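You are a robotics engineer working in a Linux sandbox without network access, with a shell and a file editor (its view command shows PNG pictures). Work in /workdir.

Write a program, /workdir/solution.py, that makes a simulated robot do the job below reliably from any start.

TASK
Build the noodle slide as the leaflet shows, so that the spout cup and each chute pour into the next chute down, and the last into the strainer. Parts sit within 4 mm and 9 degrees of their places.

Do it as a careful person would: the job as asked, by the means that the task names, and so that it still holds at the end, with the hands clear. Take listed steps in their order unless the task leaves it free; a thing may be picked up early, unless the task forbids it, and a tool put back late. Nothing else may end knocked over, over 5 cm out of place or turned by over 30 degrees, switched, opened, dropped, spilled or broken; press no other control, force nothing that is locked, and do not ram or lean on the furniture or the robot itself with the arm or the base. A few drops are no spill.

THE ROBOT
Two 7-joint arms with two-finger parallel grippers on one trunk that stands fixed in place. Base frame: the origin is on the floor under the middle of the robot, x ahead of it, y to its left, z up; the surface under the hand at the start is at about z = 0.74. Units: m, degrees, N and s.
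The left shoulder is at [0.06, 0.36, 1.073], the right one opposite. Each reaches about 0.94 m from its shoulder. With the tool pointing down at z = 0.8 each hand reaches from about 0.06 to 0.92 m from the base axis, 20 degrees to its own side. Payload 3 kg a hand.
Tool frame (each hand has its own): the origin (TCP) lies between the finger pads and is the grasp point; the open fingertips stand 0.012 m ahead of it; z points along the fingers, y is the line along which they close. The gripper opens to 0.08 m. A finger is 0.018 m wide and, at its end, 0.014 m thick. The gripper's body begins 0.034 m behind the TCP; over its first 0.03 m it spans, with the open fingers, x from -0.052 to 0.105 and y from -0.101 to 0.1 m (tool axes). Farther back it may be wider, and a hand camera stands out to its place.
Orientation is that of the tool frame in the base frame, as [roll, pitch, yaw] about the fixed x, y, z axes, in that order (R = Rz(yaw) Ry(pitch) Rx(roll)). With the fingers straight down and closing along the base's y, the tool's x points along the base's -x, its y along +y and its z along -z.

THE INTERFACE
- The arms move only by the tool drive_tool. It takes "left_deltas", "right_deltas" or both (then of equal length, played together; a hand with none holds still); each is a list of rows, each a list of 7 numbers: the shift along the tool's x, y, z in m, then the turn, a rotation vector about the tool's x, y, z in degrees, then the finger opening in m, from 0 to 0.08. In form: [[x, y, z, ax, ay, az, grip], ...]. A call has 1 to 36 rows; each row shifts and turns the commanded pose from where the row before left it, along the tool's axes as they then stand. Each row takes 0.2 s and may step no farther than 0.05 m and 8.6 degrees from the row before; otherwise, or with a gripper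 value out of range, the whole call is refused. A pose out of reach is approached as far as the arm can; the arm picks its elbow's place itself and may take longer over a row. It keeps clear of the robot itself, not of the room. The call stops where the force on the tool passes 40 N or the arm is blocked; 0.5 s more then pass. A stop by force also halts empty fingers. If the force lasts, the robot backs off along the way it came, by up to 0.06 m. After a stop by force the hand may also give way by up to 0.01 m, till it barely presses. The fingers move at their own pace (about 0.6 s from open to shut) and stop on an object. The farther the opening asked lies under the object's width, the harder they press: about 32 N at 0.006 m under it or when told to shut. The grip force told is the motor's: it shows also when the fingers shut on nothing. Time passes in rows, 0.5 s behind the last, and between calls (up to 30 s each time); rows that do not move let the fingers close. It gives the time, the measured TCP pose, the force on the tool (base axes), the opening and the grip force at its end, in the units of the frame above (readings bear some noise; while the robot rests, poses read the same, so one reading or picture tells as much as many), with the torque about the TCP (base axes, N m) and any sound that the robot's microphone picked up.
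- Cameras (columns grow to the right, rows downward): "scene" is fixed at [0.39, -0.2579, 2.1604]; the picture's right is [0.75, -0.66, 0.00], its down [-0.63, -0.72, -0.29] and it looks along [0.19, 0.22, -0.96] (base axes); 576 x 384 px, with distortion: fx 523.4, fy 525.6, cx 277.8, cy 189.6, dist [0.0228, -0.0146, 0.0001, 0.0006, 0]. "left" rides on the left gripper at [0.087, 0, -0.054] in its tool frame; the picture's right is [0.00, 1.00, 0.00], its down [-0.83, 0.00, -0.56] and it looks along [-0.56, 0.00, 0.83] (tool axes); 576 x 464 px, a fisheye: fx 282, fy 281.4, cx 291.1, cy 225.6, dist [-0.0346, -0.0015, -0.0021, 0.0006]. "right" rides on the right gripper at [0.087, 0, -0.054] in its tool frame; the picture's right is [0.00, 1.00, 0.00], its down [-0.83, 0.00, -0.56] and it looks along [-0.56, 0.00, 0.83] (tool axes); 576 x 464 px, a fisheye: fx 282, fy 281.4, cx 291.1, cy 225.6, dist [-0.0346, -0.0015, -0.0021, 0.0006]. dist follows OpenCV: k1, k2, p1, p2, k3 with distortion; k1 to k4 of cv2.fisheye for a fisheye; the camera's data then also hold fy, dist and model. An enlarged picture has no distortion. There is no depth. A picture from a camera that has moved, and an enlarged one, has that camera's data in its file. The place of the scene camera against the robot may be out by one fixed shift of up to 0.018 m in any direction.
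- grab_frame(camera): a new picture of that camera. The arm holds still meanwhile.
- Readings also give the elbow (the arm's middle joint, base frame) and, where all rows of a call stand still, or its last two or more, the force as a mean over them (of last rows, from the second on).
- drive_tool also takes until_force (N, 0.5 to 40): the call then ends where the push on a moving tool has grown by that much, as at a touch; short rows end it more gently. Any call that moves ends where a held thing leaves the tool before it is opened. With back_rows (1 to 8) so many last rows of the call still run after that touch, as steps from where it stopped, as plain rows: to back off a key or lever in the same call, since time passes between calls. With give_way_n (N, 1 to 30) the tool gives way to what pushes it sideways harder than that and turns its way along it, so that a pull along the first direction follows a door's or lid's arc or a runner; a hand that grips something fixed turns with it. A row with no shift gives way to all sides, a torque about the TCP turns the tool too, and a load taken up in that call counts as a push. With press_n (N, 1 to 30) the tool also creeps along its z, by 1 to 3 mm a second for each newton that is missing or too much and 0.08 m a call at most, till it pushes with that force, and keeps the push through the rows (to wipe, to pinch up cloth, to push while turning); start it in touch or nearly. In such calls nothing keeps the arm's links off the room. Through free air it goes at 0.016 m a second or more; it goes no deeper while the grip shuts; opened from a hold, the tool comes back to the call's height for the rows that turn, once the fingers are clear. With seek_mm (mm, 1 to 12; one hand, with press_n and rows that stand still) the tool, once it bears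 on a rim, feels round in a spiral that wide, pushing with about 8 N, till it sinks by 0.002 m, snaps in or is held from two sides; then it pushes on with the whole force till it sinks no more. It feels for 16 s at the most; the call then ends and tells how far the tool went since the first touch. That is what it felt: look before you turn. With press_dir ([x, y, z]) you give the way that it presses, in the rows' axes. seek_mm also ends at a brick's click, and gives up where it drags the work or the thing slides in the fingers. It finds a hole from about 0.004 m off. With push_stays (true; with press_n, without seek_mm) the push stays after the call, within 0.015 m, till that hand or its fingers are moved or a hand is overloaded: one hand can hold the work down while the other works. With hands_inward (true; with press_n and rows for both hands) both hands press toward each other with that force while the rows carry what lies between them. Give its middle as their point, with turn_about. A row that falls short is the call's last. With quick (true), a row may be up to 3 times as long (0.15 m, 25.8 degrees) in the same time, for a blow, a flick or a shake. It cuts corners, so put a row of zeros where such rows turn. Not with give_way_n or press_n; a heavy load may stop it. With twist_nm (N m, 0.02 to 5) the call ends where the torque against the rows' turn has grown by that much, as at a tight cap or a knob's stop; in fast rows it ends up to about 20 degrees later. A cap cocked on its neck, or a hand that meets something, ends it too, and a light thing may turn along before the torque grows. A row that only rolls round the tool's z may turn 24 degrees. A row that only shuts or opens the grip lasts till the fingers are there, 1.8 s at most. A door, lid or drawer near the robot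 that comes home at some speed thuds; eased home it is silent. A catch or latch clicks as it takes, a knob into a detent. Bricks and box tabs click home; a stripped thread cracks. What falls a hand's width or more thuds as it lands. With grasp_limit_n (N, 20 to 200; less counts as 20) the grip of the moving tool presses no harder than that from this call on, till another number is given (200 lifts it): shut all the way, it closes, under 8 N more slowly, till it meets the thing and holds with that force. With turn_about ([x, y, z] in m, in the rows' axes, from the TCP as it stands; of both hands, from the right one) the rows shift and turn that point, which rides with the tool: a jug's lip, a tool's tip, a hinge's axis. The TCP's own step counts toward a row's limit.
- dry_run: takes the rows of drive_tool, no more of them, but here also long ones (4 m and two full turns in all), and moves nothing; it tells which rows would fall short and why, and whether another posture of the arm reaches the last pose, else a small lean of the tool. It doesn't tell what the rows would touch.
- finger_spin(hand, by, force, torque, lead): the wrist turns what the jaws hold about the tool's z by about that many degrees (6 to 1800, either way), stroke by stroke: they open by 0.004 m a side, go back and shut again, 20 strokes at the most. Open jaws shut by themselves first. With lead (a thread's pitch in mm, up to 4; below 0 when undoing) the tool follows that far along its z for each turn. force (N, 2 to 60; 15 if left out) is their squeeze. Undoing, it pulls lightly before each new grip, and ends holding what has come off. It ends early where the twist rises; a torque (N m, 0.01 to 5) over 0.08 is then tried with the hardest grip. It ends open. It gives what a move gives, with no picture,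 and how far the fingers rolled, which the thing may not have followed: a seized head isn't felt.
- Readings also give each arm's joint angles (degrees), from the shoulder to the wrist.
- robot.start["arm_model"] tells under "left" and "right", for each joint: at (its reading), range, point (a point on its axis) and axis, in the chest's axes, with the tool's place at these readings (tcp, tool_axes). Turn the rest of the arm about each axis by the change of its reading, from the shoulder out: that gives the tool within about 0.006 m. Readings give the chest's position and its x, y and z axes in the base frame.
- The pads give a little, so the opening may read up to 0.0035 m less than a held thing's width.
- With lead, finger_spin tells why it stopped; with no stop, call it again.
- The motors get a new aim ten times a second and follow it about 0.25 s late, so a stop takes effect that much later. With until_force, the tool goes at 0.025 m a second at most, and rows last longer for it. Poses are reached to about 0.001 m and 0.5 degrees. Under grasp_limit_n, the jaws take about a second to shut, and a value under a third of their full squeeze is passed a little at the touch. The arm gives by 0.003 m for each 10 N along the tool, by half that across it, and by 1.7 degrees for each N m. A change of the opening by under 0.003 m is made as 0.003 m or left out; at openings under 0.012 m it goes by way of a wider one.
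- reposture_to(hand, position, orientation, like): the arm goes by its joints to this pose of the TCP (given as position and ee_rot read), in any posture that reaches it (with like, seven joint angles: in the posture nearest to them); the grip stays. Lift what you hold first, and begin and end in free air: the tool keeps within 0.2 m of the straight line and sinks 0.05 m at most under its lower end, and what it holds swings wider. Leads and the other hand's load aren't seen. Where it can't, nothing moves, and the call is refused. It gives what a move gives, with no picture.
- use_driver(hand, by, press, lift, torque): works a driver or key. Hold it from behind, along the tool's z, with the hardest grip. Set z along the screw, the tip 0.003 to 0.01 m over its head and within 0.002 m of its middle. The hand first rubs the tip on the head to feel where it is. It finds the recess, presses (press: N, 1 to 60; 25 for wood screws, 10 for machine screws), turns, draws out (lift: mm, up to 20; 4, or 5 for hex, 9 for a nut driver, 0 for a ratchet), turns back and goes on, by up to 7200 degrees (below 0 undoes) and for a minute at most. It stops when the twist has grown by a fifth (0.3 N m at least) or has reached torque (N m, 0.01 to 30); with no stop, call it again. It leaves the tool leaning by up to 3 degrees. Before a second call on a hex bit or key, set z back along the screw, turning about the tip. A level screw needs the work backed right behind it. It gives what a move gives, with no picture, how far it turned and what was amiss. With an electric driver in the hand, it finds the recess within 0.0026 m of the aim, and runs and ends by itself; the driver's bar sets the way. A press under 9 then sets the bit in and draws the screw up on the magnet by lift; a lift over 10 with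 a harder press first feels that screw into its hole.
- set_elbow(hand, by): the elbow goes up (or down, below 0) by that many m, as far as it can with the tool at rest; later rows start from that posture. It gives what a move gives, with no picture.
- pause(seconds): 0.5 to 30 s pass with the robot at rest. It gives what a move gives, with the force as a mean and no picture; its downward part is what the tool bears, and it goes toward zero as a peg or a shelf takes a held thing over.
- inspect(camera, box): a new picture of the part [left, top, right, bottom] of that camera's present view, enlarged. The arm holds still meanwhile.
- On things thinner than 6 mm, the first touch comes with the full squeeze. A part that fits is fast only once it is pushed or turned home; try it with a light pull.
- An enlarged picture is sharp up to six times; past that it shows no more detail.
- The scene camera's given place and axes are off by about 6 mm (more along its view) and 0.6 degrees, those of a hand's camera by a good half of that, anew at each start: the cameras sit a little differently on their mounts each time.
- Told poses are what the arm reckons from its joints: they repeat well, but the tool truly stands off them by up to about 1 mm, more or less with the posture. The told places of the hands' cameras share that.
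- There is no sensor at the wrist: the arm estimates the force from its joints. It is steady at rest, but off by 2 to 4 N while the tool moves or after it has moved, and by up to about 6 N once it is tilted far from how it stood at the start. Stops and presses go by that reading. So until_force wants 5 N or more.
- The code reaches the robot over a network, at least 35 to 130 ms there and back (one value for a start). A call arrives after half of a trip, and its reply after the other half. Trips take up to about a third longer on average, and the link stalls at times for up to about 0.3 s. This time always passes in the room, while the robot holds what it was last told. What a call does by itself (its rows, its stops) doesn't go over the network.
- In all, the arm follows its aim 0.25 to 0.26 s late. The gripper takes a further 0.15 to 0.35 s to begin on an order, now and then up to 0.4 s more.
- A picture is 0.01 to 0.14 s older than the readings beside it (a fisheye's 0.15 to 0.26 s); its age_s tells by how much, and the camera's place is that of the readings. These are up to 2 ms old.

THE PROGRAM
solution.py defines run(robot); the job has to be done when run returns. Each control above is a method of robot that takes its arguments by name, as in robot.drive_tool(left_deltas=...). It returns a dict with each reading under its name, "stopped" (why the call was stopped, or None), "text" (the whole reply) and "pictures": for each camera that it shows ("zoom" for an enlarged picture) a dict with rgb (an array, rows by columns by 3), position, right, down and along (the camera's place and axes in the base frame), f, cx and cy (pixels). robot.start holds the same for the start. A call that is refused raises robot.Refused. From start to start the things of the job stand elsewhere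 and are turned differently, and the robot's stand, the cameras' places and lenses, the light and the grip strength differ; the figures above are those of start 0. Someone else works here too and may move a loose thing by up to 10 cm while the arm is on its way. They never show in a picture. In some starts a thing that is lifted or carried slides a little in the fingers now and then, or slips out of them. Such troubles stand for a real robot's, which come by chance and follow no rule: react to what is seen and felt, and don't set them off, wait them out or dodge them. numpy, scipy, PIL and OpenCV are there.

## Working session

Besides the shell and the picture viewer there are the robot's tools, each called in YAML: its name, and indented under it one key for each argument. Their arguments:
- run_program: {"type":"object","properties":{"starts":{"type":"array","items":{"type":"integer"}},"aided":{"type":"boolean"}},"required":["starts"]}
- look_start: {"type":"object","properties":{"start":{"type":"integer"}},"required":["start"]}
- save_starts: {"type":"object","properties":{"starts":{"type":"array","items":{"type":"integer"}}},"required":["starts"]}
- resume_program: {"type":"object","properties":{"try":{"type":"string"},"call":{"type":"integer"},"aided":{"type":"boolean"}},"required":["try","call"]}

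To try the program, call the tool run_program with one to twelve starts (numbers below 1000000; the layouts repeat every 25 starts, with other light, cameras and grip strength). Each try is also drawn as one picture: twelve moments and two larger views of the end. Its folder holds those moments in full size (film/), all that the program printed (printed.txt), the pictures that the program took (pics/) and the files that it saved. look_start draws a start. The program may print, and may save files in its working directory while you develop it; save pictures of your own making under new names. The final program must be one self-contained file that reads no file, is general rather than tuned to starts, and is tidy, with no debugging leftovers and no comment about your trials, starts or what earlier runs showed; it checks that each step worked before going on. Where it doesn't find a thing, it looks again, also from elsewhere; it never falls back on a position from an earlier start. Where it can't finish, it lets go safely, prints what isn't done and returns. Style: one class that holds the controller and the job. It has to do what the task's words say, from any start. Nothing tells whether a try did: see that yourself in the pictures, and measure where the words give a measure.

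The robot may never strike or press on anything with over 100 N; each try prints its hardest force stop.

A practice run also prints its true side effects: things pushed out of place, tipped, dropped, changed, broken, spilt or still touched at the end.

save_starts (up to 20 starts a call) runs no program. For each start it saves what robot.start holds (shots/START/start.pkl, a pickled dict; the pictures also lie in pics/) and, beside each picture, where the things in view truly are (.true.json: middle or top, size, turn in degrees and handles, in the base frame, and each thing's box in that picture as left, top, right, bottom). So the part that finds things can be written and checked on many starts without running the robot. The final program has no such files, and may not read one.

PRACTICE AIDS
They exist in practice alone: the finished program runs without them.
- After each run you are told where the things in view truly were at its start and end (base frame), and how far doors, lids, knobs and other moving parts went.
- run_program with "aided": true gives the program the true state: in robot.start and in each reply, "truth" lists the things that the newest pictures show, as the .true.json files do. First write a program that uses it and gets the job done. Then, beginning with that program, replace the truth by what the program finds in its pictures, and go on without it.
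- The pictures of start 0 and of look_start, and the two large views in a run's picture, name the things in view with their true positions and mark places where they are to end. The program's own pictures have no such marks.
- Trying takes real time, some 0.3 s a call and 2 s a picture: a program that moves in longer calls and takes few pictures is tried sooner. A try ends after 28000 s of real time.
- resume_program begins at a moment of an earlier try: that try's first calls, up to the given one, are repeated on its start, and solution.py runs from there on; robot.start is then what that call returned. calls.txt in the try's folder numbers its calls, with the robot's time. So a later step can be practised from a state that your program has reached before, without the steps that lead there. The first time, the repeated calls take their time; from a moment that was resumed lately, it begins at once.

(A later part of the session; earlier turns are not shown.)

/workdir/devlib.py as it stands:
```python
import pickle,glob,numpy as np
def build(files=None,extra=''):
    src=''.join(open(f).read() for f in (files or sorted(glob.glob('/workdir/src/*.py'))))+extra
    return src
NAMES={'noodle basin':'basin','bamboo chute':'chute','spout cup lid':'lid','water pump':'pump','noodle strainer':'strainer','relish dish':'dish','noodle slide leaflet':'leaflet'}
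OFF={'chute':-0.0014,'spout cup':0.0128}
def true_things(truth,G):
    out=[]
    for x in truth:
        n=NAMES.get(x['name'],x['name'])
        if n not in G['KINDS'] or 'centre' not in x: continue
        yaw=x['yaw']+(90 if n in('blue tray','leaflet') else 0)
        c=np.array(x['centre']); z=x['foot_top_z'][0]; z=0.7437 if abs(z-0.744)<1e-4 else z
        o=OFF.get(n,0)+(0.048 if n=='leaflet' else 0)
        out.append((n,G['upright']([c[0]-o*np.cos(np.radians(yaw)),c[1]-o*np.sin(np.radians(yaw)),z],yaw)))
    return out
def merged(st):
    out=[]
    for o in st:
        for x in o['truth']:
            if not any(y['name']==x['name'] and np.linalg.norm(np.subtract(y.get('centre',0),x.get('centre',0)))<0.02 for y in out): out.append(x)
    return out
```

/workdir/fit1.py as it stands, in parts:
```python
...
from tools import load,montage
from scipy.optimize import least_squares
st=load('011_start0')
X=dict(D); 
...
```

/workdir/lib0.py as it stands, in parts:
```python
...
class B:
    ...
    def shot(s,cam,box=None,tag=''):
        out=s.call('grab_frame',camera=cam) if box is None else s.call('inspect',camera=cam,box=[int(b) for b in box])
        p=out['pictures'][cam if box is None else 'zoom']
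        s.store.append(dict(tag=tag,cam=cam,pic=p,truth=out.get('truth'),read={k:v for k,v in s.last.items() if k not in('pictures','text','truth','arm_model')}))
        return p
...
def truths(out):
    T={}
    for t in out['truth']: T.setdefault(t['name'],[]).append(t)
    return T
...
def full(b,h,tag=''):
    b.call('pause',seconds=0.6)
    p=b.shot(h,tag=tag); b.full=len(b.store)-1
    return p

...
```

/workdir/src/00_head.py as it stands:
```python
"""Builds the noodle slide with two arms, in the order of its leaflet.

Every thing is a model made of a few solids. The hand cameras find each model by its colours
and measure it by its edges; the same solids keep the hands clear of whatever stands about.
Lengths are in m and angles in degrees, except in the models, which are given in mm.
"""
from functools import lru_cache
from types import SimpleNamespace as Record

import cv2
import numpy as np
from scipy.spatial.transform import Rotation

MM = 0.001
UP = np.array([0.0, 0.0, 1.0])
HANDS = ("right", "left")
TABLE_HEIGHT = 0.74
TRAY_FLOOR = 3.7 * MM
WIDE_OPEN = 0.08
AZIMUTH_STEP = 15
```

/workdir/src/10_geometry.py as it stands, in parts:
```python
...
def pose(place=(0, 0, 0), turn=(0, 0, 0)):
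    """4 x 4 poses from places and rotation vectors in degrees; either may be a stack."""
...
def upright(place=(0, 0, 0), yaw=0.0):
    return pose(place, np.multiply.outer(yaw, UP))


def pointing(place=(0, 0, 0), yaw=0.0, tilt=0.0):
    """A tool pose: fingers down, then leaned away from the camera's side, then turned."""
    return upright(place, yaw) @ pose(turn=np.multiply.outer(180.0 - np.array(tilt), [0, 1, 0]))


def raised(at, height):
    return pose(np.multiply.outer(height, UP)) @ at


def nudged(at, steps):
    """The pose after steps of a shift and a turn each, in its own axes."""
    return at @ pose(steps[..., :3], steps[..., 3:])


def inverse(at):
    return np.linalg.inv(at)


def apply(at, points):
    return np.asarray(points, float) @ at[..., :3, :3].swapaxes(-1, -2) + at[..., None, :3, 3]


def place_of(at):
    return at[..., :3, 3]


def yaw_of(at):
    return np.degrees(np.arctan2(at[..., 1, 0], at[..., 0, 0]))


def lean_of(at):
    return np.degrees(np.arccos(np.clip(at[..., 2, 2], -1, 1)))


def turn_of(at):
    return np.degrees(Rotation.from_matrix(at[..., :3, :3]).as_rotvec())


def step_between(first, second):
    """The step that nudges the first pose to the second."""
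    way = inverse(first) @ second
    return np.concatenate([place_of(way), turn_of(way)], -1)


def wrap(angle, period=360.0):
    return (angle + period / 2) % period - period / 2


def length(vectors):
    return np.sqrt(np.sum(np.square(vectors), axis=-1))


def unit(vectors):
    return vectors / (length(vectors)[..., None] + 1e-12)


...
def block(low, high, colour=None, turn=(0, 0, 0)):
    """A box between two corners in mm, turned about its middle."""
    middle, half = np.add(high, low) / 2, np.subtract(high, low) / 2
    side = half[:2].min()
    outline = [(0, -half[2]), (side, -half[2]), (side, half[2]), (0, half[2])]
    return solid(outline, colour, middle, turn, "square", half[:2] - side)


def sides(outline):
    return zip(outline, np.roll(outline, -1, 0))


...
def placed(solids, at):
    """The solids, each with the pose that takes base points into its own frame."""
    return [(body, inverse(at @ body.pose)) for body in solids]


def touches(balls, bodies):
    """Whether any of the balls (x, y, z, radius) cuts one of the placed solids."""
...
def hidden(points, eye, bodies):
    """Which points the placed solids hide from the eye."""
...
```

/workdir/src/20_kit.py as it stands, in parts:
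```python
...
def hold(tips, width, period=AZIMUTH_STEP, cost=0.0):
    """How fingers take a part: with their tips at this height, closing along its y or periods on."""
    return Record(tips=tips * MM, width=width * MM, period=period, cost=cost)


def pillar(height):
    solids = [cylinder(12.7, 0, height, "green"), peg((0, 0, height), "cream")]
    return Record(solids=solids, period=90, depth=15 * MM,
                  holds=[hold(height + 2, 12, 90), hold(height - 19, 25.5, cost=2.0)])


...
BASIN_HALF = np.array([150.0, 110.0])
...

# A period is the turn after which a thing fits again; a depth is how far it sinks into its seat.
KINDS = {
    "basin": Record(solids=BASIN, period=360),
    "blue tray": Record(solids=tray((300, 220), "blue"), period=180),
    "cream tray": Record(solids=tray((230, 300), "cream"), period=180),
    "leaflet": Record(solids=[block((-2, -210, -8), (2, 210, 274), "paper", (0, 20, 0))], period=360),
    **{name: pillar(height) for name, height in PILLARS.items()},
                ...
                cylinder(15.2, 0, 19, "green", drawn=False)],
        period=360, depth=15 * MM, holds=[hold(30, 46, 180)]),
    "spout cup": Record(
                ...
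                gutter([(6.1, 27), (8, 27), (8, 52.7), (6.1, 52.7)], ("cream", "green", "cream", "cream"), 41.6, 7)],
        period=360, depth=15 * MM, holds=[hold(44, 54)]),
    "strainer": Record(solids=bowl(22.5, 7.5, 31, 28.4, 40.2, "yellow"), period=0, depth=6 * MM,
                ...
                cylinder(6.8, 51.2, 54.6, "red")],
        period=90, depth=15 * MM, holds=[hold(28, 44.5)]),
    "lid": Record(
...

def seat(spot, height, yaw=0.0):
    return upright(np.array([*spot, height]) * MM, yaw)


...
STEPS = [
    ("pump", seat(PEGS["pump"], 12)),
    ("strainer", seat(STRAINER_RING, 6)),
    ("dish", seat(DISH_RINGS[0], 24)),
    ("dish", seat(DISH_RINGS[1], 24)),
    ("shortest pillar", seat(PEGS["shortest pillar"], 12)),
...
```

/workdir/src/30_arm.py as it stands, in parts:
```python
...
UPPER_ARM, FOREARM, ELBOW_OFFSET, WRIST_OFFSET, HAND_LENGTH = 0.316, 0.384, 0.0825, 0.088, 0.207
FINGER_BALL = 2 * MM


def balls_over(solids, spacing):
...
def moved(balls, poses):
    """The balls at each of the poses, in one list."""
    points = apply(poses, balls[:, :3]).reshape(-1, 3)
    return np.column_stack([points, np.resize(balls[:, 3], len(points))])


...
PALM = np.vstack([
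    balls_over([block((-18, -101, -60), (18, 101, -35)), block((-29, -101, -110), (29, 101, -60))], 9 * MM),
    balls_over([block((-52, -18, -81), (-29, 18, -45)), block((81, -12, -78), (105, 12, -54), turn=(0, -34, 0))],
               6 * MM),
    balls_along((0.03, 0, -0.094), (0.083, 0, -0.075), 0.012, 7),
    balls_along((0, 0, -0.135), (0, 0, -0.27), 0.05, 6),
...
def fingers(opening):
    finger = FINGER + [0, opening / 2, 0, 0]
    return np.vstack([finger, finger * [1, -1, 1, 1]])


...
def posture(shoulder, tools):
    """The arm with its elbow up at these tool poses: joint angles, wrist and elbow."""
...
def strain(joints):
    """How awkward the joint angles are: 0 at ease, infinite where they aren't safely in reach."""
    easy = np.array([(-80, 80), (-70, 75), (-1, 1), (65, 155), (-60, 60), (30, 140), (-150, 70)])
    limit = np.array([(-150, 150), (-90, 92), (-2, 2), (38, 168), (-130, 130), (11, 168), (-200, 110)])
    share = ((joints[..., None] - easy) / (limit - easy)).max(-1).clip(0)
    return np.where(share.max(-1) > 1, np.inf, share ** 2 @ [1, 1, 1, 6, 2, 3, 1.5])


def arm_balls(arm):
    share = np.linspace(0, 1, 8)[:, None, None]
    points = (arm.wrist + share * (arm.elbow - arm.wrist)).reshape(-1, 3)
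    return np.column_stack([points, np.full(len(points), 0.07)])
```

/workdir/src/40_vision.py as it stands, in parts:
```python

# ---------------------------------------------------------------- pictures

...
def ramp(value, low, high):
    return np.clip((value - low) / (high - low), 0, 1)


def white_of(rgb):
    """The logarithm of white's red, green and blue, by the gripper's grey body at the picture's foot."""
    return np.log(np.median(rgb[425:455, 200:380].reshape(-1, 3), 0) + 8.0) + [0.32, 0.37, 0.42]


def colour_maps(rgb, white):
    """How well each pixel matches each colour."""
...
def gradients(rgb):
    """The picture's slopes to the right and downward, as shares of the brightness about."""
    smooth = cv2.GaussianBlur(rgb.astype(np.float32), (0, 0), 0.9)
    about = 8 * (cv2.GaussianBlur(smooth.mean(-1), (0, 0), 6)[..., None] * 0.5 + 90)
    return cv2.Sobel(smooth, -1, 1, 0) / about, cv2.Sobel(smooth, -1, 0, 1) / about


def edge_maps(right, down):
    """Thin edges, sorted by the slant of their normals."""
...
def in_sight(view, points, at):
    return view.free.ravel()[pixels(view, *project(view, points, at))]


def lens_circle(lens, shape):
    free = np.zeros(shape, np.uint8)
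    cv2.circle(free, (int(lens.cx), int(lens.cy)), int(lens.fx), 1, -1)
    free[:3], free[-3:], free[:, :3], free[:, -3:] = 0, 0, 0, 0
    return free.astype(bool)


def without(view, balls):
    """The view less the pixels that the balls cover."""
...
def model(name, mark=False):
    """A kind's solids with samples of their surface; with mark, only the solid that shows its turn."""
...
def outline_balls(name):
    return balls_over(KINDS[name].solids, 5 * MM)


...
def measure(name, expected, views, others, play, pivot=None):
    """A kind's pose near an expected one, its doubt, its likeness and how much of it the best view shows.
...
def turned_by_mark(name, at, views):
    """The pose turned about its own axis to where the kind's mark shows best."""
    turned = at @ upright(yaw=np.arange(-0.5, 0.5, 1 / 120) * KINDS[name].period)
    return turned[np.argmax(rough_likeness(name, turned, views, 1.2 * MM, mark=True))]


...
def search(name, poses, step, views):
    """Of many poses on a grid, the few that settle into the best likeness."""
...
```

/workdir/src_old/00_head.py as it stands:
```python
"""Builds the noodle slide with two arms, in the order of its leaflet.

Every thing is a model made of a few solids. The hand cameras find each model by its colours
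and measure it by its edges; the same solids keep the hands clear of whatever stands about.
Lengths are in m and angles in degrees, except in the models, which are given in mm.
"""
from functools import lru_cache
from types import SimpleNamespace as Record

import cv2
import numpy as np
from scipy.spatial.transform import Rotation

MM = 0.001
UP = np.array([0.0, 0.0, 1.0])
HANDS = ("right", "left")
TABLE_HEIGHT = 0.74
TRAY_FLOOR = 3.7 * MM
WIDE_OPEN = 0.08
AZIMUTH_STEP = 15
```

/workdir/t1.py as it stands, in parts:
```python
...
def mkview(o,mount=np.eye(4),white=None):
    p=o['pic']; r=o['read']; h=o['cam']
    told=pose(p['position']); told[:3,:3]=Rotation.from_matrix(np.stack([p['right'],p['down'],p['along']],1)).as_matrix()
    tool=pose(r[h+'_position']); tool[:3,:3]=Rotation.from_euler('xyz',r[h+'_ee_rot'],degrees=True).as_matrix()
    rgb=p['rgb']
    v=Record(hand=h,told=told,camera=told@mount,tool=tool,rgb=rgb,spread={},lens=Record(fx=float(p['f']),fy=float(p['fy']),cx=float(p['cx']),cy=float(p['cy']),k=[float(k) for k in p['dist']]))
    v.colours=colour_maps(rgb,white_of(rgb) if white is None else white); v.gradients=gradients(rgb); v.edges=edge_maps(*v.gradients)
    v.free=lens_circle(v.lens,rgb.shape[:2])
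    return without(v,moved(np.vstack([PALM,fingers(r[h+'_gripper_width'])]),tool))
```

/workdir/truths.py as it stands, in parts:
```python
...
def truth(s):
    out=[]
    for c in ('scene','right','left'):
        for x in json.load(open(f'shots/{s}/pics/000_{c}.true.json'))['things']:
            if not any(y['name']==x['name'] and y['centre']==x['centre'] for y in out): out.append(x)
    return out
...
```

```bash
cd /workdir && python3 - <<'EOF'
k=open('src/20_kit.py').read()
k=k.replace('''    return Record(solids=solids, period=90, depth=15 * MM,
''','''    return Record(solids=solids, period=90, sweep=8, depth=15 * MM, marked=True,
''')
k=k.replace('''period=360, depth=15 * MM, holds=[hold(30, 46, 180)]''','''period=360, sweep=8, depth=15 * MM, holds=[hold(30, 46, 180)]''')
k=k.replace('''period=360, depth=15 * MM, holds=[hold(44, 54)]''','''period=360, sweep=8, depth=15 * MM, marked=True, holds=[hold(44, 54)]''')
k=k.replace('''period=90, depth=15 * MM, holds=[hold(28, 44.5)]''','''period=0, sweep=48, depth=15 * MM, holds=[hold(28, 44.5)]''')
import re
a=k.index('# A period is'); b=k.index('def seat(')
k=k[:a]+re.sub(r'Record\(\s*solids=',lambda m:m.group(0).replace('Record','kind').replace('solids=',''),k[a:b])+k[b:]
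k=k.replace('return Record(solids=solids, period=90','return kind(solids, period=90').replace('''                  holds=[hold(height + 2''','''                holds=[hold(height + 2''')
k=k.replace('''def pillar(height):''','''def kind(solids, period, sweep=0, depth=0.0, marked=False, holds=()):
    """A kind of thing.

    It looks the same again after a turn by its period (0: any turn); of a marked kind only the last solid shows
    the turn. It sinks into its seat by its depth, and may have to be turned by up to its sweep either way for that.
    """
    return Record(solids=solids, period=period, sweep=sweep, depth=depth, marked=marked, holds=holds)


def pillar(height):''')
k=k.replace('''# A period is the turn after which a thing fits again; a depth is how far it sinks into its seat.
''','')
k+='''FURNISHINGS = ["blue tray", "cream tray", "leaflet"]
TABLE = placed([block((450, -1000, -60), (1400, 1000, 0))], upright(TABLE_HEIGHT * UP))
'''
open('src/20_kit.py','w').write(k)
h=open('src/00_head.py').read()
h=h.replace("from scipy.spatial","from scipy.optimize import least_squares\nfrom scipy.spatial")
open('src/00_head.py','w').write(h)
EOF
cat >> src/30_arm.py <<'EOF'


def glide(shoulder, start, end, stride=0.04):
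    """Tool poses on the way from start to end; the hand turns about the upright the way that its wrist allows."""
    ends = np.array([start, end])
    joints = posture(shoulder, ends).joints
    wrist_turn = -np.sign(shoulder[1]) * np.diff(joints[:, 0] - joints[:, 6])[0]
    headings = np.degrees(np.arctan2(ends[:, 1, 1], ends[:, 0, 1]))
    spin = wrist_turn + wrap(headings[1] - headings[0] - wrist_turn)
    swing, shift = turn_of(upright(yaw=-spin) @ end @ inverse(start)), place_of(end) - place_of(start)
    count = int(max(length(shift), np.radians(abs(spin) + length(swing)) * 0.3) / stride) + 1
    shares = np.arange(1, count + 1) / count
    poses = upright(yaw=spin * shares) @ pose(turn=np.outer(shares, swing)) @ start
    poses[:, :3, 3] = place_of(start) + np.outer(shares, shift)
    return poses


def drawn_in(shoulder, at, radius, height):
    """The tool pose at no less than this height, and no farther out from the shoulder than the radius."""
    out = (place_of(at) - shoulder) * [1, 1, 0]
    return pose(-unit(out) * max(length(out) - radius, 0) + UP * max(height - at[2, 3], 0)) @ at


@lru_cache(maxsize=None)
def grips_of(name):
    """All ways to grip a kind: the tool's pose in the kind's frame, the width between the fingers and a cost."""
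    grips, own = [], placed(KINDS[name].solids, pose())
    for way in KINDS[name].holds:
        for tilt in range(-40, 41, 10):
            height = way.tips + 12 * MM * np.cos(np.radians(tilt)) + 9 * MM * np.sin(np.radians(abs(tilt)))
            for yaw in range(0, 360, way.period):
                tool = pointing(height * UP, yaw, tilt)
                if not touches(moved(PALM, tool), own):
                    grips.append(Record(tool=tool, width=way.width, cost=way.cost + ((tilt + 5) / 40) ** 2))
    return grips


def fitting_turns(name, at):
    """The poses in which a kind fits the same place."""
    return at @ upright(yaw=np.arange(0, 360, KINDS[name].period or AZIMUTH_STEP))
EOF
cat > src/50_job.py <<'EOF'


# ---------------------------------------------------------------- the job

HOVER = 50 * MM
FINGER_GAP = 8 * MM
LOOKOUT_HEIGHT = 0.98
LIKE_ENOUGH = 0.2
# Poses of the left hand as (x, y, z, yaw, tilt); the right hand's are their mirror images.
PARKING = (0.42, 0.48, 1.1, 0, 0)
LOOKOUTS = ((0.62, 0.36, 1.02, -50, 5), (0.56, 0.2, 1.04, 0, 0), (0.6, 0.02, 1.0, 55, 10))


class NoodleSlide:
    """The controller and the job. Whatever doesn't work raises RuntimeError, and the step is taken up anew."""

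    def __init__(self, robot):
        self.robot, self.reading = robot, robot.start
        self.shoulder = {hand: np.add(robot.start["chest position"], robot.start["arm_model"][hand]["point"][0])
                         for hand in HANDS}
        self.opening = dict.fromkeys(HANDS, WIDE_OPEN)
        self.mount = dict.fromkeys(HANDS, pose())
        self.white = {}
        self.things = []
        self.basin = None
        self.held = None

    # ------------------------------------------------------------ moving

    def tool(self, hand):
        at = pose(self.reading[hand + "_position"])
        at[:3, :3] = Rotation.from_euler("xyz", self.reading[hand + "_ee_rot"], degrees=True).as_matrix()
        return at

    def drive(self, hand, poses, rest=2, **options):
        """Leads the tool through the poses, then lets it rest for some rows. Tells why it stopped, if it did."""
        track = [self.tool(hand)]
        for at in poses:
            track += [*glide(self.shoulder[hand], track[-1], at), at]
        track = np.array(track[:-1 if poses else None] + track[-1:] * rest)
        rows = np.column_stack([step_between(track[:-1], track[1:]), np.full(len(track) - 1, self.opening[hand])])
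        for first in range(0, len(rows), 36):
            self.reading = self.robot.drive_tool(**{hand + "_deltas": rows[first:first + 36].tolist()}, **options)
            if self.reading["stopped"]:
                break
        return self.reading["stopped"]

    def move(self, hand, *poses):
        """Drives through free air and makes sure that the tool gets there."""
        for _ in range(3):
            stopped = self.drive(hand, poses)
            if stopped:
                raise RuntimeError(f"the {hand} hand was stopped: {stopped}")
            poses = poses[-1:]
            miss = step_between(self.tool(hand), poses[0])
            if length(miss[:3]) < 0.5 * MM and length(miss[3:]) < 0.25:
                return
        if length(miss[:3]) > 2 * MM or length(miss[3:]) > 1.5:
            raise RuntimeError(f"the {hand} hand fell short")

    def set_fingers(self, hand, opening):
        """Opens or shuts the fingers and tells how far apart they end."""
        self.opening[hand] = float(min(opening, WIDE_OPEN))
        self.drive(hand, [], rest=3)
        return self.reading[hand + "_gripper_width"]

    def bodies(self, but=()):
        """The solids of all things that stand about."""
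        skipped = [*but, self.held and self.held.part]
        return [body for thing in self.things if not any(thing is other for other in skipped)
                for body in placed(KINDS[thing.name].solids, thing.pose)]

    def hand_balls(self, hand):
        """Balls over the hand and what it holds, in the tool's frame."""
        if self.held and self.held.hand == hand:
            load = moved(outline_balls(self.held.part.name), inverse(self.held.grip.tool))
            return np.vstack([PALM, fingers(self.held.grip.width), load])
        return np.vstack([PALM, fingers(self.opening[hand])])

    def is_free(self, hand, tools, balls, margin, bodies):
        """Whether the arm reaches the tool poses, with the balls clear of the bodies by the margin."""
        arm = posture(self.shoulder[hand], tools)
        return (np.isfinite(strain(arm.joints)).all()
                and not touches(np.vstack([moved(balls + [0, 0, 0, margin], tools), arm_balls(arm)]), bodies + TABLE))

    def route(self, hand, goal):
        """Corners of a free way to the goal: up, across and down, as low as may be. None if there is none."""
        shoulder, start = self.shoulder[hand], self.tool(hand)
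        balls, bodies = self.hand_balls(hand), self.bodies()
        for height in np.arange(min(start[2, 3], goal[2, 3]), 1.3, 0.03):
            for radius in (1.0, 0.72, 0.62):
                corners = [start, *(drawn_in(shoulder, at, radius, height) for at in (start, goal)), goal]
                if all(self.is_free(hand, glide(shoulder, corners[leg], corners[leg + 1], 0.015), balls, margin, bodies)
                       for leg, margin in ((1, 14 * MM), (0, 1 * MM), (2, 1 * MM))):
                    return [at for before, at in zip(corners, corners[1:-1]) if not np.allclose(at, before)] + [goal]
        return None

    def go(self, hand, goal):
        corners = self.route(hand, goal)
        if not corners:
            raise RuntimeError(f"the {hand} hand has no free way")
        self.move(hand, *corners)

    @staticmethod
    def station(hand, x, y, z, yaw, tilt):
        side = 1 if hand == "left" else -1
        return pointing((x, side * y, z), side * yaw, tilt)

    def park(self, hand):
        parking = self.station(hand, *PARKING)
        if length(place_of(self.tool(hand)) - place_of(parking)) > 0.02:
            self.go(hand, parking)

    def make_room(self, hand):
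        self.park(HANDS[1 - HANDS.index(hand)])

    # ------------------------------------------------------------ seeing

    def look(self, hand):
        """A view from the hand's camera, less the hand itself."""
        picture = self.robot.grab_frame(camera=hand)["pictures"][hand]
        rgb, told = picture["rgb"], pose(picture["position"])
        told[:3, :3] = Rotation.from_matrix(np.stack([picture[way] for way in ("right", "down", "along")], 1)).as_matrix()
        lens = Record(fx=float(picture["f"]), fy=float(picture["fy"]), cx=float(picture["cx"]), cy=float(picture["cy"]),
                      k=[float(each) for each in picture["dist"]])
        slopes = gradients(rgb)
        view = Record(hand=hand, told=told, camera=told @ self.mount[hand], lens=lens, spread={}, gradients=slopes,
                      colours=colour_maps(rgb, self.white.setdefault(hand, white_of(rgb))), edges=edge_maps(*slopes),
                      free=lens_circle(lens, rgb.shape[:2]))
        return without(view, moved(np.vstack([PALM, fingers(self.reading[hand + "_gripper_width"])]), self.tool(hand)))

    def look_about(self, spot, count, hands=HANDS):
        """Views of a spot from above and from different sides."""
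        tools = pointing((0, 0, 0), np.arange(0, 360, 15)[:, None], np.array([-25, -10, 5, 20])).reshape(-1, 4, 4)
        cameras = tools @ CAMERA
        sights = cameras[:, :3, 2]
        backs = (LOOKOUT_HEIGHT + cameras[:, 2, 3] - spot[2]) / sights[:, 2]
        tools[:, :3, 3] = spot + sights * backs[:, None] - place_of(cameras)
        efforts = np.array([strain(posture(self.shoulder[hand], tools).joints) for hand in hands])
        efforts += [hidden(spot[None] + 0.03 * UP, eye, self.bodies())[0] * 5 for eye in place_of(tools @ CAMERA)]
        views = []
        while len(views) < count and np.isfinite(efforts).any():
            side, index = np.unravel_index(np.argmin(efforts), efforts.shape)
            hand, efforts[side, index] = hands[side], np.inf
            self.make_room(hand)
            corners = self.route(hand, tools[index])
            if corners:
                self.move(hand, *corners)
                views.append(self.look(hand))
                efforts += 4 * ramp(dot(sights, sights[index]), 0.75, 1.0) + 0.5 * (np.arange(len(hands)) != side)[:, None]
        return views

    def floor_under(self, spots):
        """The height at which a thing would stand on each spot."""
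        heights = np.full(len(spots), TABLE_HEIGHT)
        for thing in self.things:
            if "tray" in thing.name or thing is self.basin:
                shell = KINDS[thing.name].solids[0]
                heights[(abs(apply(inverse(thing.pose), spots))[:, :2] < shell.high[:2]).all(1)] += shell.outline[-1, 1]
        return heights

    def parts(self):
        return [thing for thing in self.things if KINDS[thing.name].holds]

    def find(self, name, views):
        """Searches the views for a thing of this kind that isn't known yet, and notes it."""
        shape, period = model(name), KINDS[name].period
        step = float(np.clip(shape.size / 20, 5 * MM, 20 * MM))
        spots = np.stack(np.meshgrid(np.arange(0.48, 1.15, step), np.arange(-0.8, 0.8, step), TABLE_HEIGHT), -1)
        spots = spots.reshape(-1, 3)
        if KINDS[name].holds:
            spots[:, 2] = self.floor_under(spots)
        unexplained = views
        for part in self.parts():
            spots = spots[length(spots - place_of(part.pose)) > 0.02]
            unexplained = [without(view, moved(outline_balls(part.name), part.pose)) for view in unexplained]
        turns = int(np.radians(period) * shape.size / 2.5 / step) + 1 if period > 90 else 1
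        grid = upright(spots[:, None], np.arange(turns) * period / turns).reshape(-1, 4, 4)
        found = [self.examine(name, at, views, self.bodies()) for at in search(name, grid, step, unexplained)]
        best = max(found, key=lambda each: each.likeness, default=None)
        if not best or best.likeness < LIKE_ENOUGH:
            return None
        self.things.append(Record(name=name, pose=best.pose, seat=None))
        return self.things[-1]

    @staticmethod
    def examine(name, at, views, others):
        """Measures a standing thing in the nearest views that show it."""
        views = sorted(views, key=lambda view: length(place_of(view.camera) - place_of(at))
                       + (in_sight(view, model(name).points[::20], at).mean() < 0.3))[:3]
        play = (3, 3, 0.7, 0.1, 0.1, 3 if KINDS[name].period else 0.01)
        if KINDS[name].marked:
            at = turned_by_mark(name, measure(name, at, views, others, play).pose, views)
        return measure(name, at, views, others, play)

    def look_for(self, name, near):
        """Looks for a thing round a spot, and then all over the table."""
        views = []
        for spot in (near, (0.7, 0.0), (0.7, -0.35), (0.7, 0.35)):
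            views += self.look_about(np.array([*spot[:2], TABLE_HEIGHT + 0.02]), 2)
            thing = self.find(name, views)
            if thing:
                return thing
        raise RuntimeError(f"the {name} isn't to be seen")

    def calibrate(self, views):
        """Finds how the cameras sit on their mounts: all views must agree on one basin that stands on the table."""
        for play in ((8, 8, 6, 0.7, 0.7, 2), (3, 3, 3, 0.7, 0.7, 0.7), (3, 3, 3, 0.7, 0.7, 0.7)):
            start = self.basin.pose
            found = [measure("basin", start, [view], [], play) for view in views]
            weights = [inverse(np.linalg.cholesky(each.doubt / 4 + np.diag([0.4 * MM] * 3 + [0.04] * 3) ** 2))
                       for each in found]

            def unpacked(values):
                *mounts, basin = nudged(np.array([pose(), pose(), start]), values.reshape(3, 6) * [MM, MM, MM, 1, 1, 1])
                return dict(zip(HANDS, mounts)), basin

            def misfits(values):
                mounts, basin = unpacked(values)
                seen = [view.told @ mounts[view.hand] @ inverse(view.camera) @ each.pose
                        for view, each in zip(views, found)]
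                return np.concatenate([*(weight @ step_between(basin, at) for weight, at in zip(weights, seen)),
                                       values / ([5, 5, 5, 0.5, 0.5, 0.5] * 2 + [50, 50, 0.5, 0.02, 0.02, 50])])

            self.mount, basin = unpacked(least_squares(misfits, np.zeros(18), loss="soft_l1").x)
            self.move_basin_to(basin)
            for view in views:
                view.camera = view.told @ self.mount[view.hand]

    def move_basin_to(self, at):
        """Notes where the basin stands, and with it all that is built on it."""
        self.basin.pose = upright((*place_of(at)[:2], TABLE_HEIGHT), yaw_of(at))
        for thing in self.things:
            if thing.seat is not None:
                thing.pose = self.basin.pose @ thing.seat

    def survey(self):
        """Looks over the table with both cameras and finds every thing."""
        views = []
        for hand in HANDS:
            self.make_room(hand)
            for lookout in LOOKOUTS:
                self.go(hand, self.station(hand, *lookout))
                views.append(self.look(hand))
            self.basin = self.basin or self.find("basin", views) or self.look_for("basin", (0.75, 0.0))
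            views += self.look_about(place_of(self.basin.pose), 2, (hand,))
        self.move_basin_to(self.basin.pose)
        self.calibrate([view for view in views if in_sight(view, model("basin").points, self.basin.pose).mean() > 0.6])
        largest_first = sorted((name for name, _ in STEPS), key=lambda name: -model(name).size)
        for name in [name for name in FURNISHINGS + largest_first if not self.find(name, views)]:
            self.look_for(name, place_of(self.basin.pose))

    def check_basin(self, view):
        """Measures the basin anew, and tells its pose as this view shows it."""
        load = placed(KINDS[self.held.part.name].solids, self.held.part.pose) if self.held else []
        found = measure("basin", self.basin.pose, [view], self.bodies([self.basin]) + load, (3, 3, 1, 0.15, 0.15, 1))
        self.move_basin_to(found.pose)
        return found.pose

    def check_part(self, part, view):
        """Measures a loose part anew, and tells whether it is still there."""
        play = (4, 4, 0.7, 0.1, 0.1, 3 if KINDS[part.name].period else 0.01)
        found = measure(part.name, part.pose, [view], self.bodies([part]), play)
        if found.share > 0.3 and found.likeness < LIKE_ENOUGH / 2:
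            return False
        if found.likeness > LIKE_ENOUGH:
            part.pose = upright((*place_of(found.pose)[:2], part.pose[2, 3]), yaw_of(found.pose))
        return True

    def check_held(self, view):
        """Measures how the held part sits in the fingers."""
        part, grip, tool = self.held.part, self.held.grip, self.tool(self.held.hand)
        found = measure(part.name, tool @ inverse(grip.tool), [view], [], (2.5, 1, 2.5, 0.3, 2, 0.7), tool)
        part.pose, grip.tool = found.pose, inverse(found.pose) @ tool

    def forget(self, thing):
        self.things = [other for other in self.things if other is not thing]

    # ------------------------------------------------------------ planning

    def efforts(self, places, grips, hands, sweep=0):
        """How hard it is for each hand to hold a part at each place by each grip, and to turn it there."""
        tools = np.array([grip.tool for grip in grips])
        stops = np.array([upright(HOVER * UP), *upright(yaw=np.unique([-sweep, 0, sweep]))])
        tools = stops[:, None, None] @ tools
        tools = places[:, None] @ tools
        strains = np.array([strain(posture(self.shoulder[hand], tools).joints).max(0) for hand in hands])
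        return strains + [grip.cost / 2 for grip in grips]

    def ways(self, part, start, ends, sweep, hands, grips, surcharge=0.0):
        """Ways to bring a part from the start (None: the hand) to one of the ends, easiest first."""
        bodies, known = self.bodies([part]), {}

        def fits(hand, place, grip, turn):
            key = (hand, grip.width, turn, np.round(place @ grip.tool + 1e-9, 4).tobytes())
            if key not in known:
                stops = [*upright(np.outer(np.linspace(0, HOVER, 5), UP)), *upright(yaw=np.linspace(-turn, turn, 4))]
                balls = np.vstack([PALM, fingers(min(grip.width + 2 * FINGER_GAP, WIDE_OPEN))])
                tools = np.array([pose(place_of(stop)) @ place @ upright(yaw=yaw_of(stop)) for stop in stops]) @ grip.tool
                known[key] = self.is_free(hand, tools, balls, 1 * MM, bodies)
            return known[key]

        efforts = self.efforts(ends, grips, hands, sweep) + surcharge
        if start is not None:
            efforts += self.efforts(start[None], grips, hands)
        for index in np.argsort(efforts, axis=None)[:np.isfinite(efforts).sum()]:
            side, end, way = np.unravel_index(index, efforts.shape)
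            hand, grip = hands[side], grips[way]
            if (start is None or fits(hand, start, grip, 0)) and fits(hand, ends[end], grip, sweep):
                yield Record(hand=hand, grip=grip, end=ends[end], effort=efforts[side, end, way])

    def spare_places(self, part):
        """Poses on the trays in which the part would stand well clear of all others."""
        spots = []
        for tray in (thing for thing in self.things if "tray" in thing.name):
            room = KINDS[tray.name].solids[0].high[:2] - 0.035
            grid = np.meshgrid(*(np.linspace(-half, half, 5) for half in room), TRAY_FLOOR)
            spots += list(apply(tray.pose, np.stack(grid, -1).reshape(-1, 3)))
        places = upright(np.array(spots)[:, None], np.arange(0, 360 if KINDS[part.name].period else 1, 45))
        others = [body for other in self.parts() if other is not part for body in placed(KINDS[other.name].solids, other.pose)]
        balls, bodies = outline_balls(part.name)[::5], self.bodies([part])
        return np.array([at for at in places.reshape(-1, 4, 4) if not touches(moved(balls + [0, 0, 0, 0.025], at), others)
                         and not touches(moved(balls, raised(at, 3 * MM)), bodies)])

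    def plan(self, part, seat):
        """The easiest way to bring the part to its seat, or else to a spare place from which there is a way on."""
        sweep, goals = KINDS[part.name].sweep, fitting_turns(part.name, self.basin.pose @ seat)
        all_grips = grips_of(part.name)
        start, hands, grips = (None, (self.held.hand,), [self.held.grip]) if self.held else (part.pose, HANDS, all_grips)
        for way in self.ways(part, start, goals, sweep, hands, grips):
            yield Record(**vars(way), final=True)
        places = self.spare_places(part)
        onward = self.efforts(goals, all_grips, HANDS, sweep).min(1, keepdims=True) + self.efforts(places, all_grips, HANDS)
        for way in self.ways(part, start, places, 0, hands, grips, onward.min((0, 2))[:, None]):
            if next(self.ways(part, way.end, goals, sweep, HANDS, all_grips), None):
                yield Record(**vars(way), final=False)

    # ------------------------------------------------------------ handling

    def descend(self, hand, tool):
        """Lowers the empty hand to a pose; it comes back up if it meets anything on the way."""
        self.move(hand, raised(tool, HOVER))
        if self.drive(hand, [tool], rest=1, until_force=7):
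            self.move(hand, raised(tool, HOVER))
            raise RuntimeError(f"the {hand} hand met something on its way down")

    def let_go(self, hand, width):
        self.held = None
        self.set_fingers(hand, width + 1.5 * FINGER_GAP)
        self.move(hand, raised(self.tool(hand), HOVER))

    def pull_basin(self):
        """Slides the basin by its near wall into line with the trays, where both hands reach all of it."""
        def near_edge(thing):
            return apply(thing.pose, model(thing.name).points)[:, 0].min()

        pull = near_edge(self.basin) - min(near_edge(thing) for thing in self.things if "tray" in thing.name)
        if pull < 0.02:
            return
        yaw = wrap(yaw_of(self.basin.pose), 90)
        outward = apply(upright(yaw=yaw - yaw_of(self.basin.pose)), [-1, 0, 0])[0]
        wall = upright(outward * (BASIN_HALF.dot(abs(outward[:2])) - 1.5) * MM + 0.028 * UP, yaw - yaw_of(self.basin.pose))
        tools = self.basin.pose @ wall @ pointing((0, 0, 0), np.array([-90, 90]))
        efforts = np.array([strain(posture(self.shoulder[hand], tools).joints) for hand in HANDS])
        side, index = np.unravel_index(np.argmin(efforts), efforts.shape)
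        hand, grip = HANDS[side], inverse(self.basin.pose) @ tools[index]
        self.make_room(hand)
        self.opening[hand] = 22 * MM
        self.go(hand, raised(tools[index], HOVER))
        self.check_basin(self.look(hand))
        self.descend(hand, self.basin.pose @ grip)
        self.set_fingers(hand, 0)
        self.drive(hand, [pose((-pull, 0, 0)) @ self.tool(hand)], until_force=25)
        self.move_basin_to(self.tool(hand) @ inverse(grip))
        self.let_go(hand, 6 * MM)
        self.check_basin(self.look(hand))

    def fetch(self, part, seat):
        """Picks the part up by a grip that will bring it on."""
        way = next(self.plan(part, seat), None)
        if not way:
            raise RuntimeError(f"no grip suits the {part.name}")
        hand, grip, planned = way.hand, way.grip, part.pose
        self.make_room(hand)
        self.opening[hand] = min(grip.width + 2 * FINGER_GAP, WIDE_OPEN)
        self.go(hand, raised(part.pose @ grip.tool, HOVER))
        view = self.look(hand)
        if not self.check_part(part, view):
            self.forget(part)
            self.look_for(part.name, place_of(part.pose))
            raise RuntimeError(f"the {part.name} wasn't where it had been")
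        self.descend(hand, part.pose @ grip.tool)
        if abs(self.set_fingers(hand, 0) - grip.width) > 4 * MM:
            self.let_go(hand, grip.width)
            raise RuntimeError(f"the fingers didn't close on the {part.name}")
        self.held = Record(hand=hand, part=part, grip=Record(**vars(grip)))
        self.move(hand, raised(self.tool(hand), HOVER))

    def lower(self, goal):
        """Lowers the held part till it bears on something, and tells how far it then is above the goal."""
        hand, tool = self.held.hand, goal @ self.held.grip.tool
        self.drive(hand, [raised(tool, -3 * MM)], rest=0, until_force=6)
        self.drive(hand, [], rest=4, press_n=9, press_dir=(-UP @ tool[:3, :3]).tolist())
        return self.tool(hand)[2, 3] - tool[2, 3]

    def deliver(self, seat):
        """Puts the held part on its seat, or down where another grip can take it over."""
        hand, part, grip = self.held.hand, self.held.part, self.held.grip
        depth, sweep = KINDS[part.name].depth, KINDS[part.name].sweep
        for way in self.plan(part, seat):
            corners = self.route(hand, raised(way.end, depth + 0.03) @ grip.tool)
            if corners:
                break
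        else:
            raise RuntimeError(f"there is no way on for the {part.name}")
        self.move(hand, *corners)
        if not way.final:
            self.check_held(self.look(hand))
            self.move(hand, raised(way.end, 10 * MM) @ grip.tool)
            self.lower(way.end)
            part.pose = way.end
            self.let_go(hand, grip.width)
            return
        turned_seat = inverse(self.basin.pose) @ way.end
        for height in (8 * MM, 3 * MM):
            view = self.look(hand)
            self.check_held(view)
            goal = self.check_basin(view) @ turned_seat
            self.move(hand, raised(goal, depth + height) @ grip.tool)
        for turn in sorted(range(-sweep, sweep + 1, 4), key=abs):
            self.move(hand, raised(self.tool(hand), 0), raised(goal, depth + 2 * MM) @ upright(yaw=turn) @ grip.tool)
            if self.lower(goal @ upright(yaw=turn)) < depth / 3:
                break
            self.move(hand, raised(goal, depth + 2 * MM) @ upright(yaw=turn) @ grip.tool)
        else:
            self.move(hand, raised(goal, depth + 0.03) @ grip.tool)
            raise RuntimeError(f"the {part.name} didn't sink into its seat")
        part.seat = turned_seat
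        self.move_basin_to(self.basin.pose)
        self.let_go(hand, grip.width)
        self.check_basin(self.look(hand))

    def take_step(self, name, seat):
        def is_done():
            return any(part.seat is not None and part.name == name and np.allclose(place_of(part.seat), place_of(seat))
                       for part in self.parts())

        for _ in range(8):
            try:
                if not self.held:
                    loose = [part for part in self.parts() if part.name == name and part.seat is None]
                    self.fetch(min(loose, key=lambda part: length(place_of(part.pose) - place_of(self.basin.pose))), seat)
                self.deliver(seat)
            except RuntimeError as trouble:
                print(trouble)
            if is_done():
                return
        raise RuntimeError(f"the {name} isn't in its place")

    def run(self):
        self.survey()
        self.pull_basin()
        for name, seat in STEPS:
            self.take_step(name, seat)
        for hand in HANDS:
            self.park(hand)


def run(robot):
    NoodleSlide(robot).run()
EOF
python3 - <<'EOF'
a=open('/workdir/src/30_arm.py').read()
a=a.replace("FINGER_BALL = 2 * MM\n","FINGER_BALL = 2 * MM\nCAMERA = pose((0.0866, 0, -0.054), (0, -34.2, 0))\n")
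open('/workdir/src/30_arm.py','w').write(a)
EOF
cat > tplan.py <<'EOF'
from devlib import *
import time,sys,truths,pickle
exec(build())
np.set_printoptions(precision=2,suppress=True,linewidth=200)
def job_for(s):
    st=pickle.load(open(f'shots/{s}/start.pkl','rb'))
    j=NoodleSlide(Record(start=st))
    for n,a in true_things(truths.truth(s),globals()): j.things.append(Record(name=n,pose=a,seat=None))
    j.basin=[t for t in j.things if t.name=='basin'][0]
    if not any(t.name=='leaflet' for t in j.things): j.things.append(Record(name='leaflet',pose=upright((0.97,j.basin.pose[1,3],0.74)),seat=None))
    return j
def settool(j,h,a):
    j.reading=dict(j.reading); j.reading[h+'_position']=place_of(a); j.reading[h+'_ee_rot']=Rotation.from_matrix(a[:3,:3]).as_euler('xyz',degrees=True)
if __name__=='__main__':
  for s in [int(a) for a in sys.argv[2:]] or range(25):
    j=job_for(s); t0=time.time()
    ne=lambda t:apply(t.pose,model(t.name).points)[:,0].min()
    pull=min(float(sys.argv[1]),ne(j.basin)-min(ne(t) for t in j.things if 'tray' in t.name))
    j.move_basin_to(pose((-pull,0,0))@j.basin.pose)
    out=f'{s} pull {pull:.2f}:'
    for h in HANDS: settool(j,h,j.station(h,*PARKING))
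    for name,seat_ in STEPS:
        part=min([p for p in j.parts() if p.name==name and p.seat is None],key=lambda p:length(place_of(p.pose)-place_of(j.basin.pose)))
        for k in range(3):
            w=next(j.plan(part,seat_),None)
            if not w: out+=f' {name}:NONE'; part.seat=seat_; break
            tilt=180-lean_of(w.grip.tool)
            j.opening[w.hand]=min(0.08,w.grip.width+0.016)
            r1=j.route(w.hand,raised(part.pose@w.grip.tool,HOVER)); settool(j,w.hand,raised(part.pose@w.grip.tool,HOVER))
            j.held=Record(hand=w.hand,part=part,grip=w.grip)
            r2=j.route(w.hand,raised(w.end,KINDS[name].depth+0.03)@w.grip.tool); j.held=None
            settool(j,w.hand,raised(w.end,HOVER)@w.grip.tool)
            out+=f" {name[:3]}{'' if w.final else '*'}:{w.hand[0]}{tilt:.0f}/{w.effort:.1f}{'B' if 0.02<w.grip.width<0.03 else ''}{'' if r1 else '!R1'}{'' if r2 else '!R2'}"
            part.pose=w.end
            if w.final: part.seat=inverse(j.basin.pose)@w.end; break
        j.move_basin_to(j.basin.pose)
    print(out,'t%.0f'%(time.time()-t0),flush=True)
EOF
timeout 550 python3 tplan.py 1
```

```text
0 pull 0.13: pum:r10/0.1 str:r0/0.0 dis:l10/0.0 dis:r10/0.0 sho:l10/0.0 chu:l0/0.2 sho:l10/0.0 chu:l10/0.0 tal:l0/0.0 chu:l10/0.0 tal:l10/0.0 spo:r20/0.2!R1 lid:r20/0.2 t5
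1 pull 0.12: pum:r10/0.2 str:r10/0.0 dis:l0/0.0 dis:r10/0.0 sho:l10/0.0 chu:l0/0.6 sho:l10/0.0 chu:l10/0.0 tal:l10/0.0 chu:l0/0.0 tal:l0/0.0 spo:r40/2.4!R1 lid:r30/0.4 t3
2 pull 0.12: pum:r0/0.0 str:r10/0.0 dis:r10/0.0 dis:r10/0.0 sho:l10/0.0 chu:l0/0.2 sho:l10/0.0 chu:l10/0.0 tal:l10/0.0 chu:l10/0.0 tal:l10/0.0 spo:r20/0.4!R1 lid:r20/0.1 t4
3 pull 0.07: pum:r0/0.0 str:r10/0.0 dis:r10/0.0 dis:r10/0.1 sho*:l10/0.2 sho:r10/0.0 chu:l30/0.9 sho:l30/3.4B chute:NONE tal:l0/0.1 chu:l0/0.2 tal:l10/0.0 spo:r10/0.2 lid:r10/0.0 t4
4 pull 0.08: pum:r10/0.0 str:r0/0.0 dis:r10/0.0 dis:r10/0.0 sho:l10/0.0 chu:l0/0.1 sho:l20/0.1 chu:l20/0.1 tal:l10/0.0 chu:l0/5.0 tal:l10/0.0 spo:r10/0.0!R1 lid:r10/0.0 t4
5 pull 0.08: pum:r10/0.0 str:r0/0.0 dis:r10/0.0 dis:r10/0.0 sho:l30/2.4B chu:r0/0.0 sho:l30/0.4 chu:r20/0.2 tal:l20/0.2 chu:l30/4.5!R1 tal:l10/0.1 spo:r10/0.1 lid:r10/0.0 t5Traceback (most recent call last):
  File "/workdir/tplan.py", line 25, in <module>
    w=next(j.plan(part,seat_),None)
  File "<string>", line 1154, in plan
  File "<string>", line 1107, in efforts
ValueError: matmul: Input operand 1 has a mismatch in its core dimension 0, with gufunc signature (n?,k),(k,m?)->(n?,m?) (size 4 is different from 1)
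```

```bash
cd /workdir && python3 - <<'EOF'
t=open('tplan.py').read()
t=t.replace("            tilt=180","            o=HANDS[1-HANDS.index(w.hand)]; settool(j,o,j.station(o,*PARKING))\n            tilt=180")
t=t.replace("pull=min(float(sys.argv[1]),ne(j.basin)-min(ne(t) for t in j.things if 'tray' in t.name))","pull=float(sys.argv[1])+ne(j.basin)-min(ne(t) for t in j.things if 'tray' in t.name)")
t=t.replace('''out+=f" {name[:3]}''','''if w.effort>1 or not w.final or not r1 or not r2: out+=f" {name[:9]}''')
open('tplan.py','w').write(t)
a=open('src/50_job.py').read()
a=a.replace("and not touches(moved(balls, raised(at, 3 * MM)), bodies)])","and not touches(moved(balls, raised(at, 3 * MM)), bodies)]).reshape(-1, 4, 4)")
open('src/50_job.py','w').write(a)
EOF
timeout 550 python3 tplan.py 0.02
```

```text
0 pull 0.15: t4
1 pull 0.14: spout cup:r40/1.4 t3
2 pull 0.14: t3
3 pull 0.09: shortest :l10/4.4 short pil:l20/1.5 chute*:l10/3.8 chute:r40/4.1 t3
4 pull 0.10: t3
5 pull 0.10: shortest :l30/2.4B chute:l30/3.8!R1 t4
6 pull 0.05: pump:NONE strainer:r40/1.0 tallest p*:l10/0.8 spout cup:r40/9.8 t4
7 pull 0.12: spout cup*:r30/0.4 t4
8 pull 0.14: t2
9 pull 0.12: pump:r20/1.0 t2
10 pull 0.07: pump:r40/8.8!R2 tall pill:l40/1.7!R2 chute:l30/3.7 tallest p*:l0/0.2 t6
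11 pull 0.11: pump:r30/5.3 chute:l10/5.6 spout cup*:r30/2.8 t5
12 pull 0.12: spout cup*:r0/0.0 t5
13 pull 0.12: chute:NONE chute:l0/4.1 t4
14 pull 0.16: chute:l10/2.0 t3
15 pull 0.11: pump:r30/2.3 chute:NONE chute:NONE chute:l20/2.3 tallest p:l20/0.1!R2 t6
16 pull 0.13: t3
17 pull 0.13: chute:NONE chute:NONE spout cup:r30/1.1 t3
18 pull 0.08: pump:NONE strainer:r30/1.4 tallest p:l30/1.0!R2 spout cup:r40/6.5 t4
19 pull 0.09: chute:NONE tallest p:l30/1.1!R2 t5
20 pull 0.11: chute:l10/2.5 chute:l30/2.1 spout cup:r40/2.7 t3
21 pull 0.12: chute:NONE spout cup*:r30/2.2 t5
22 pull 0.13: chute:NONE t4
23 pull 0.10: tallest p:l30/1.3!R2 t5
24 pull 0.15: chute:NONE chute:NONE t4
```

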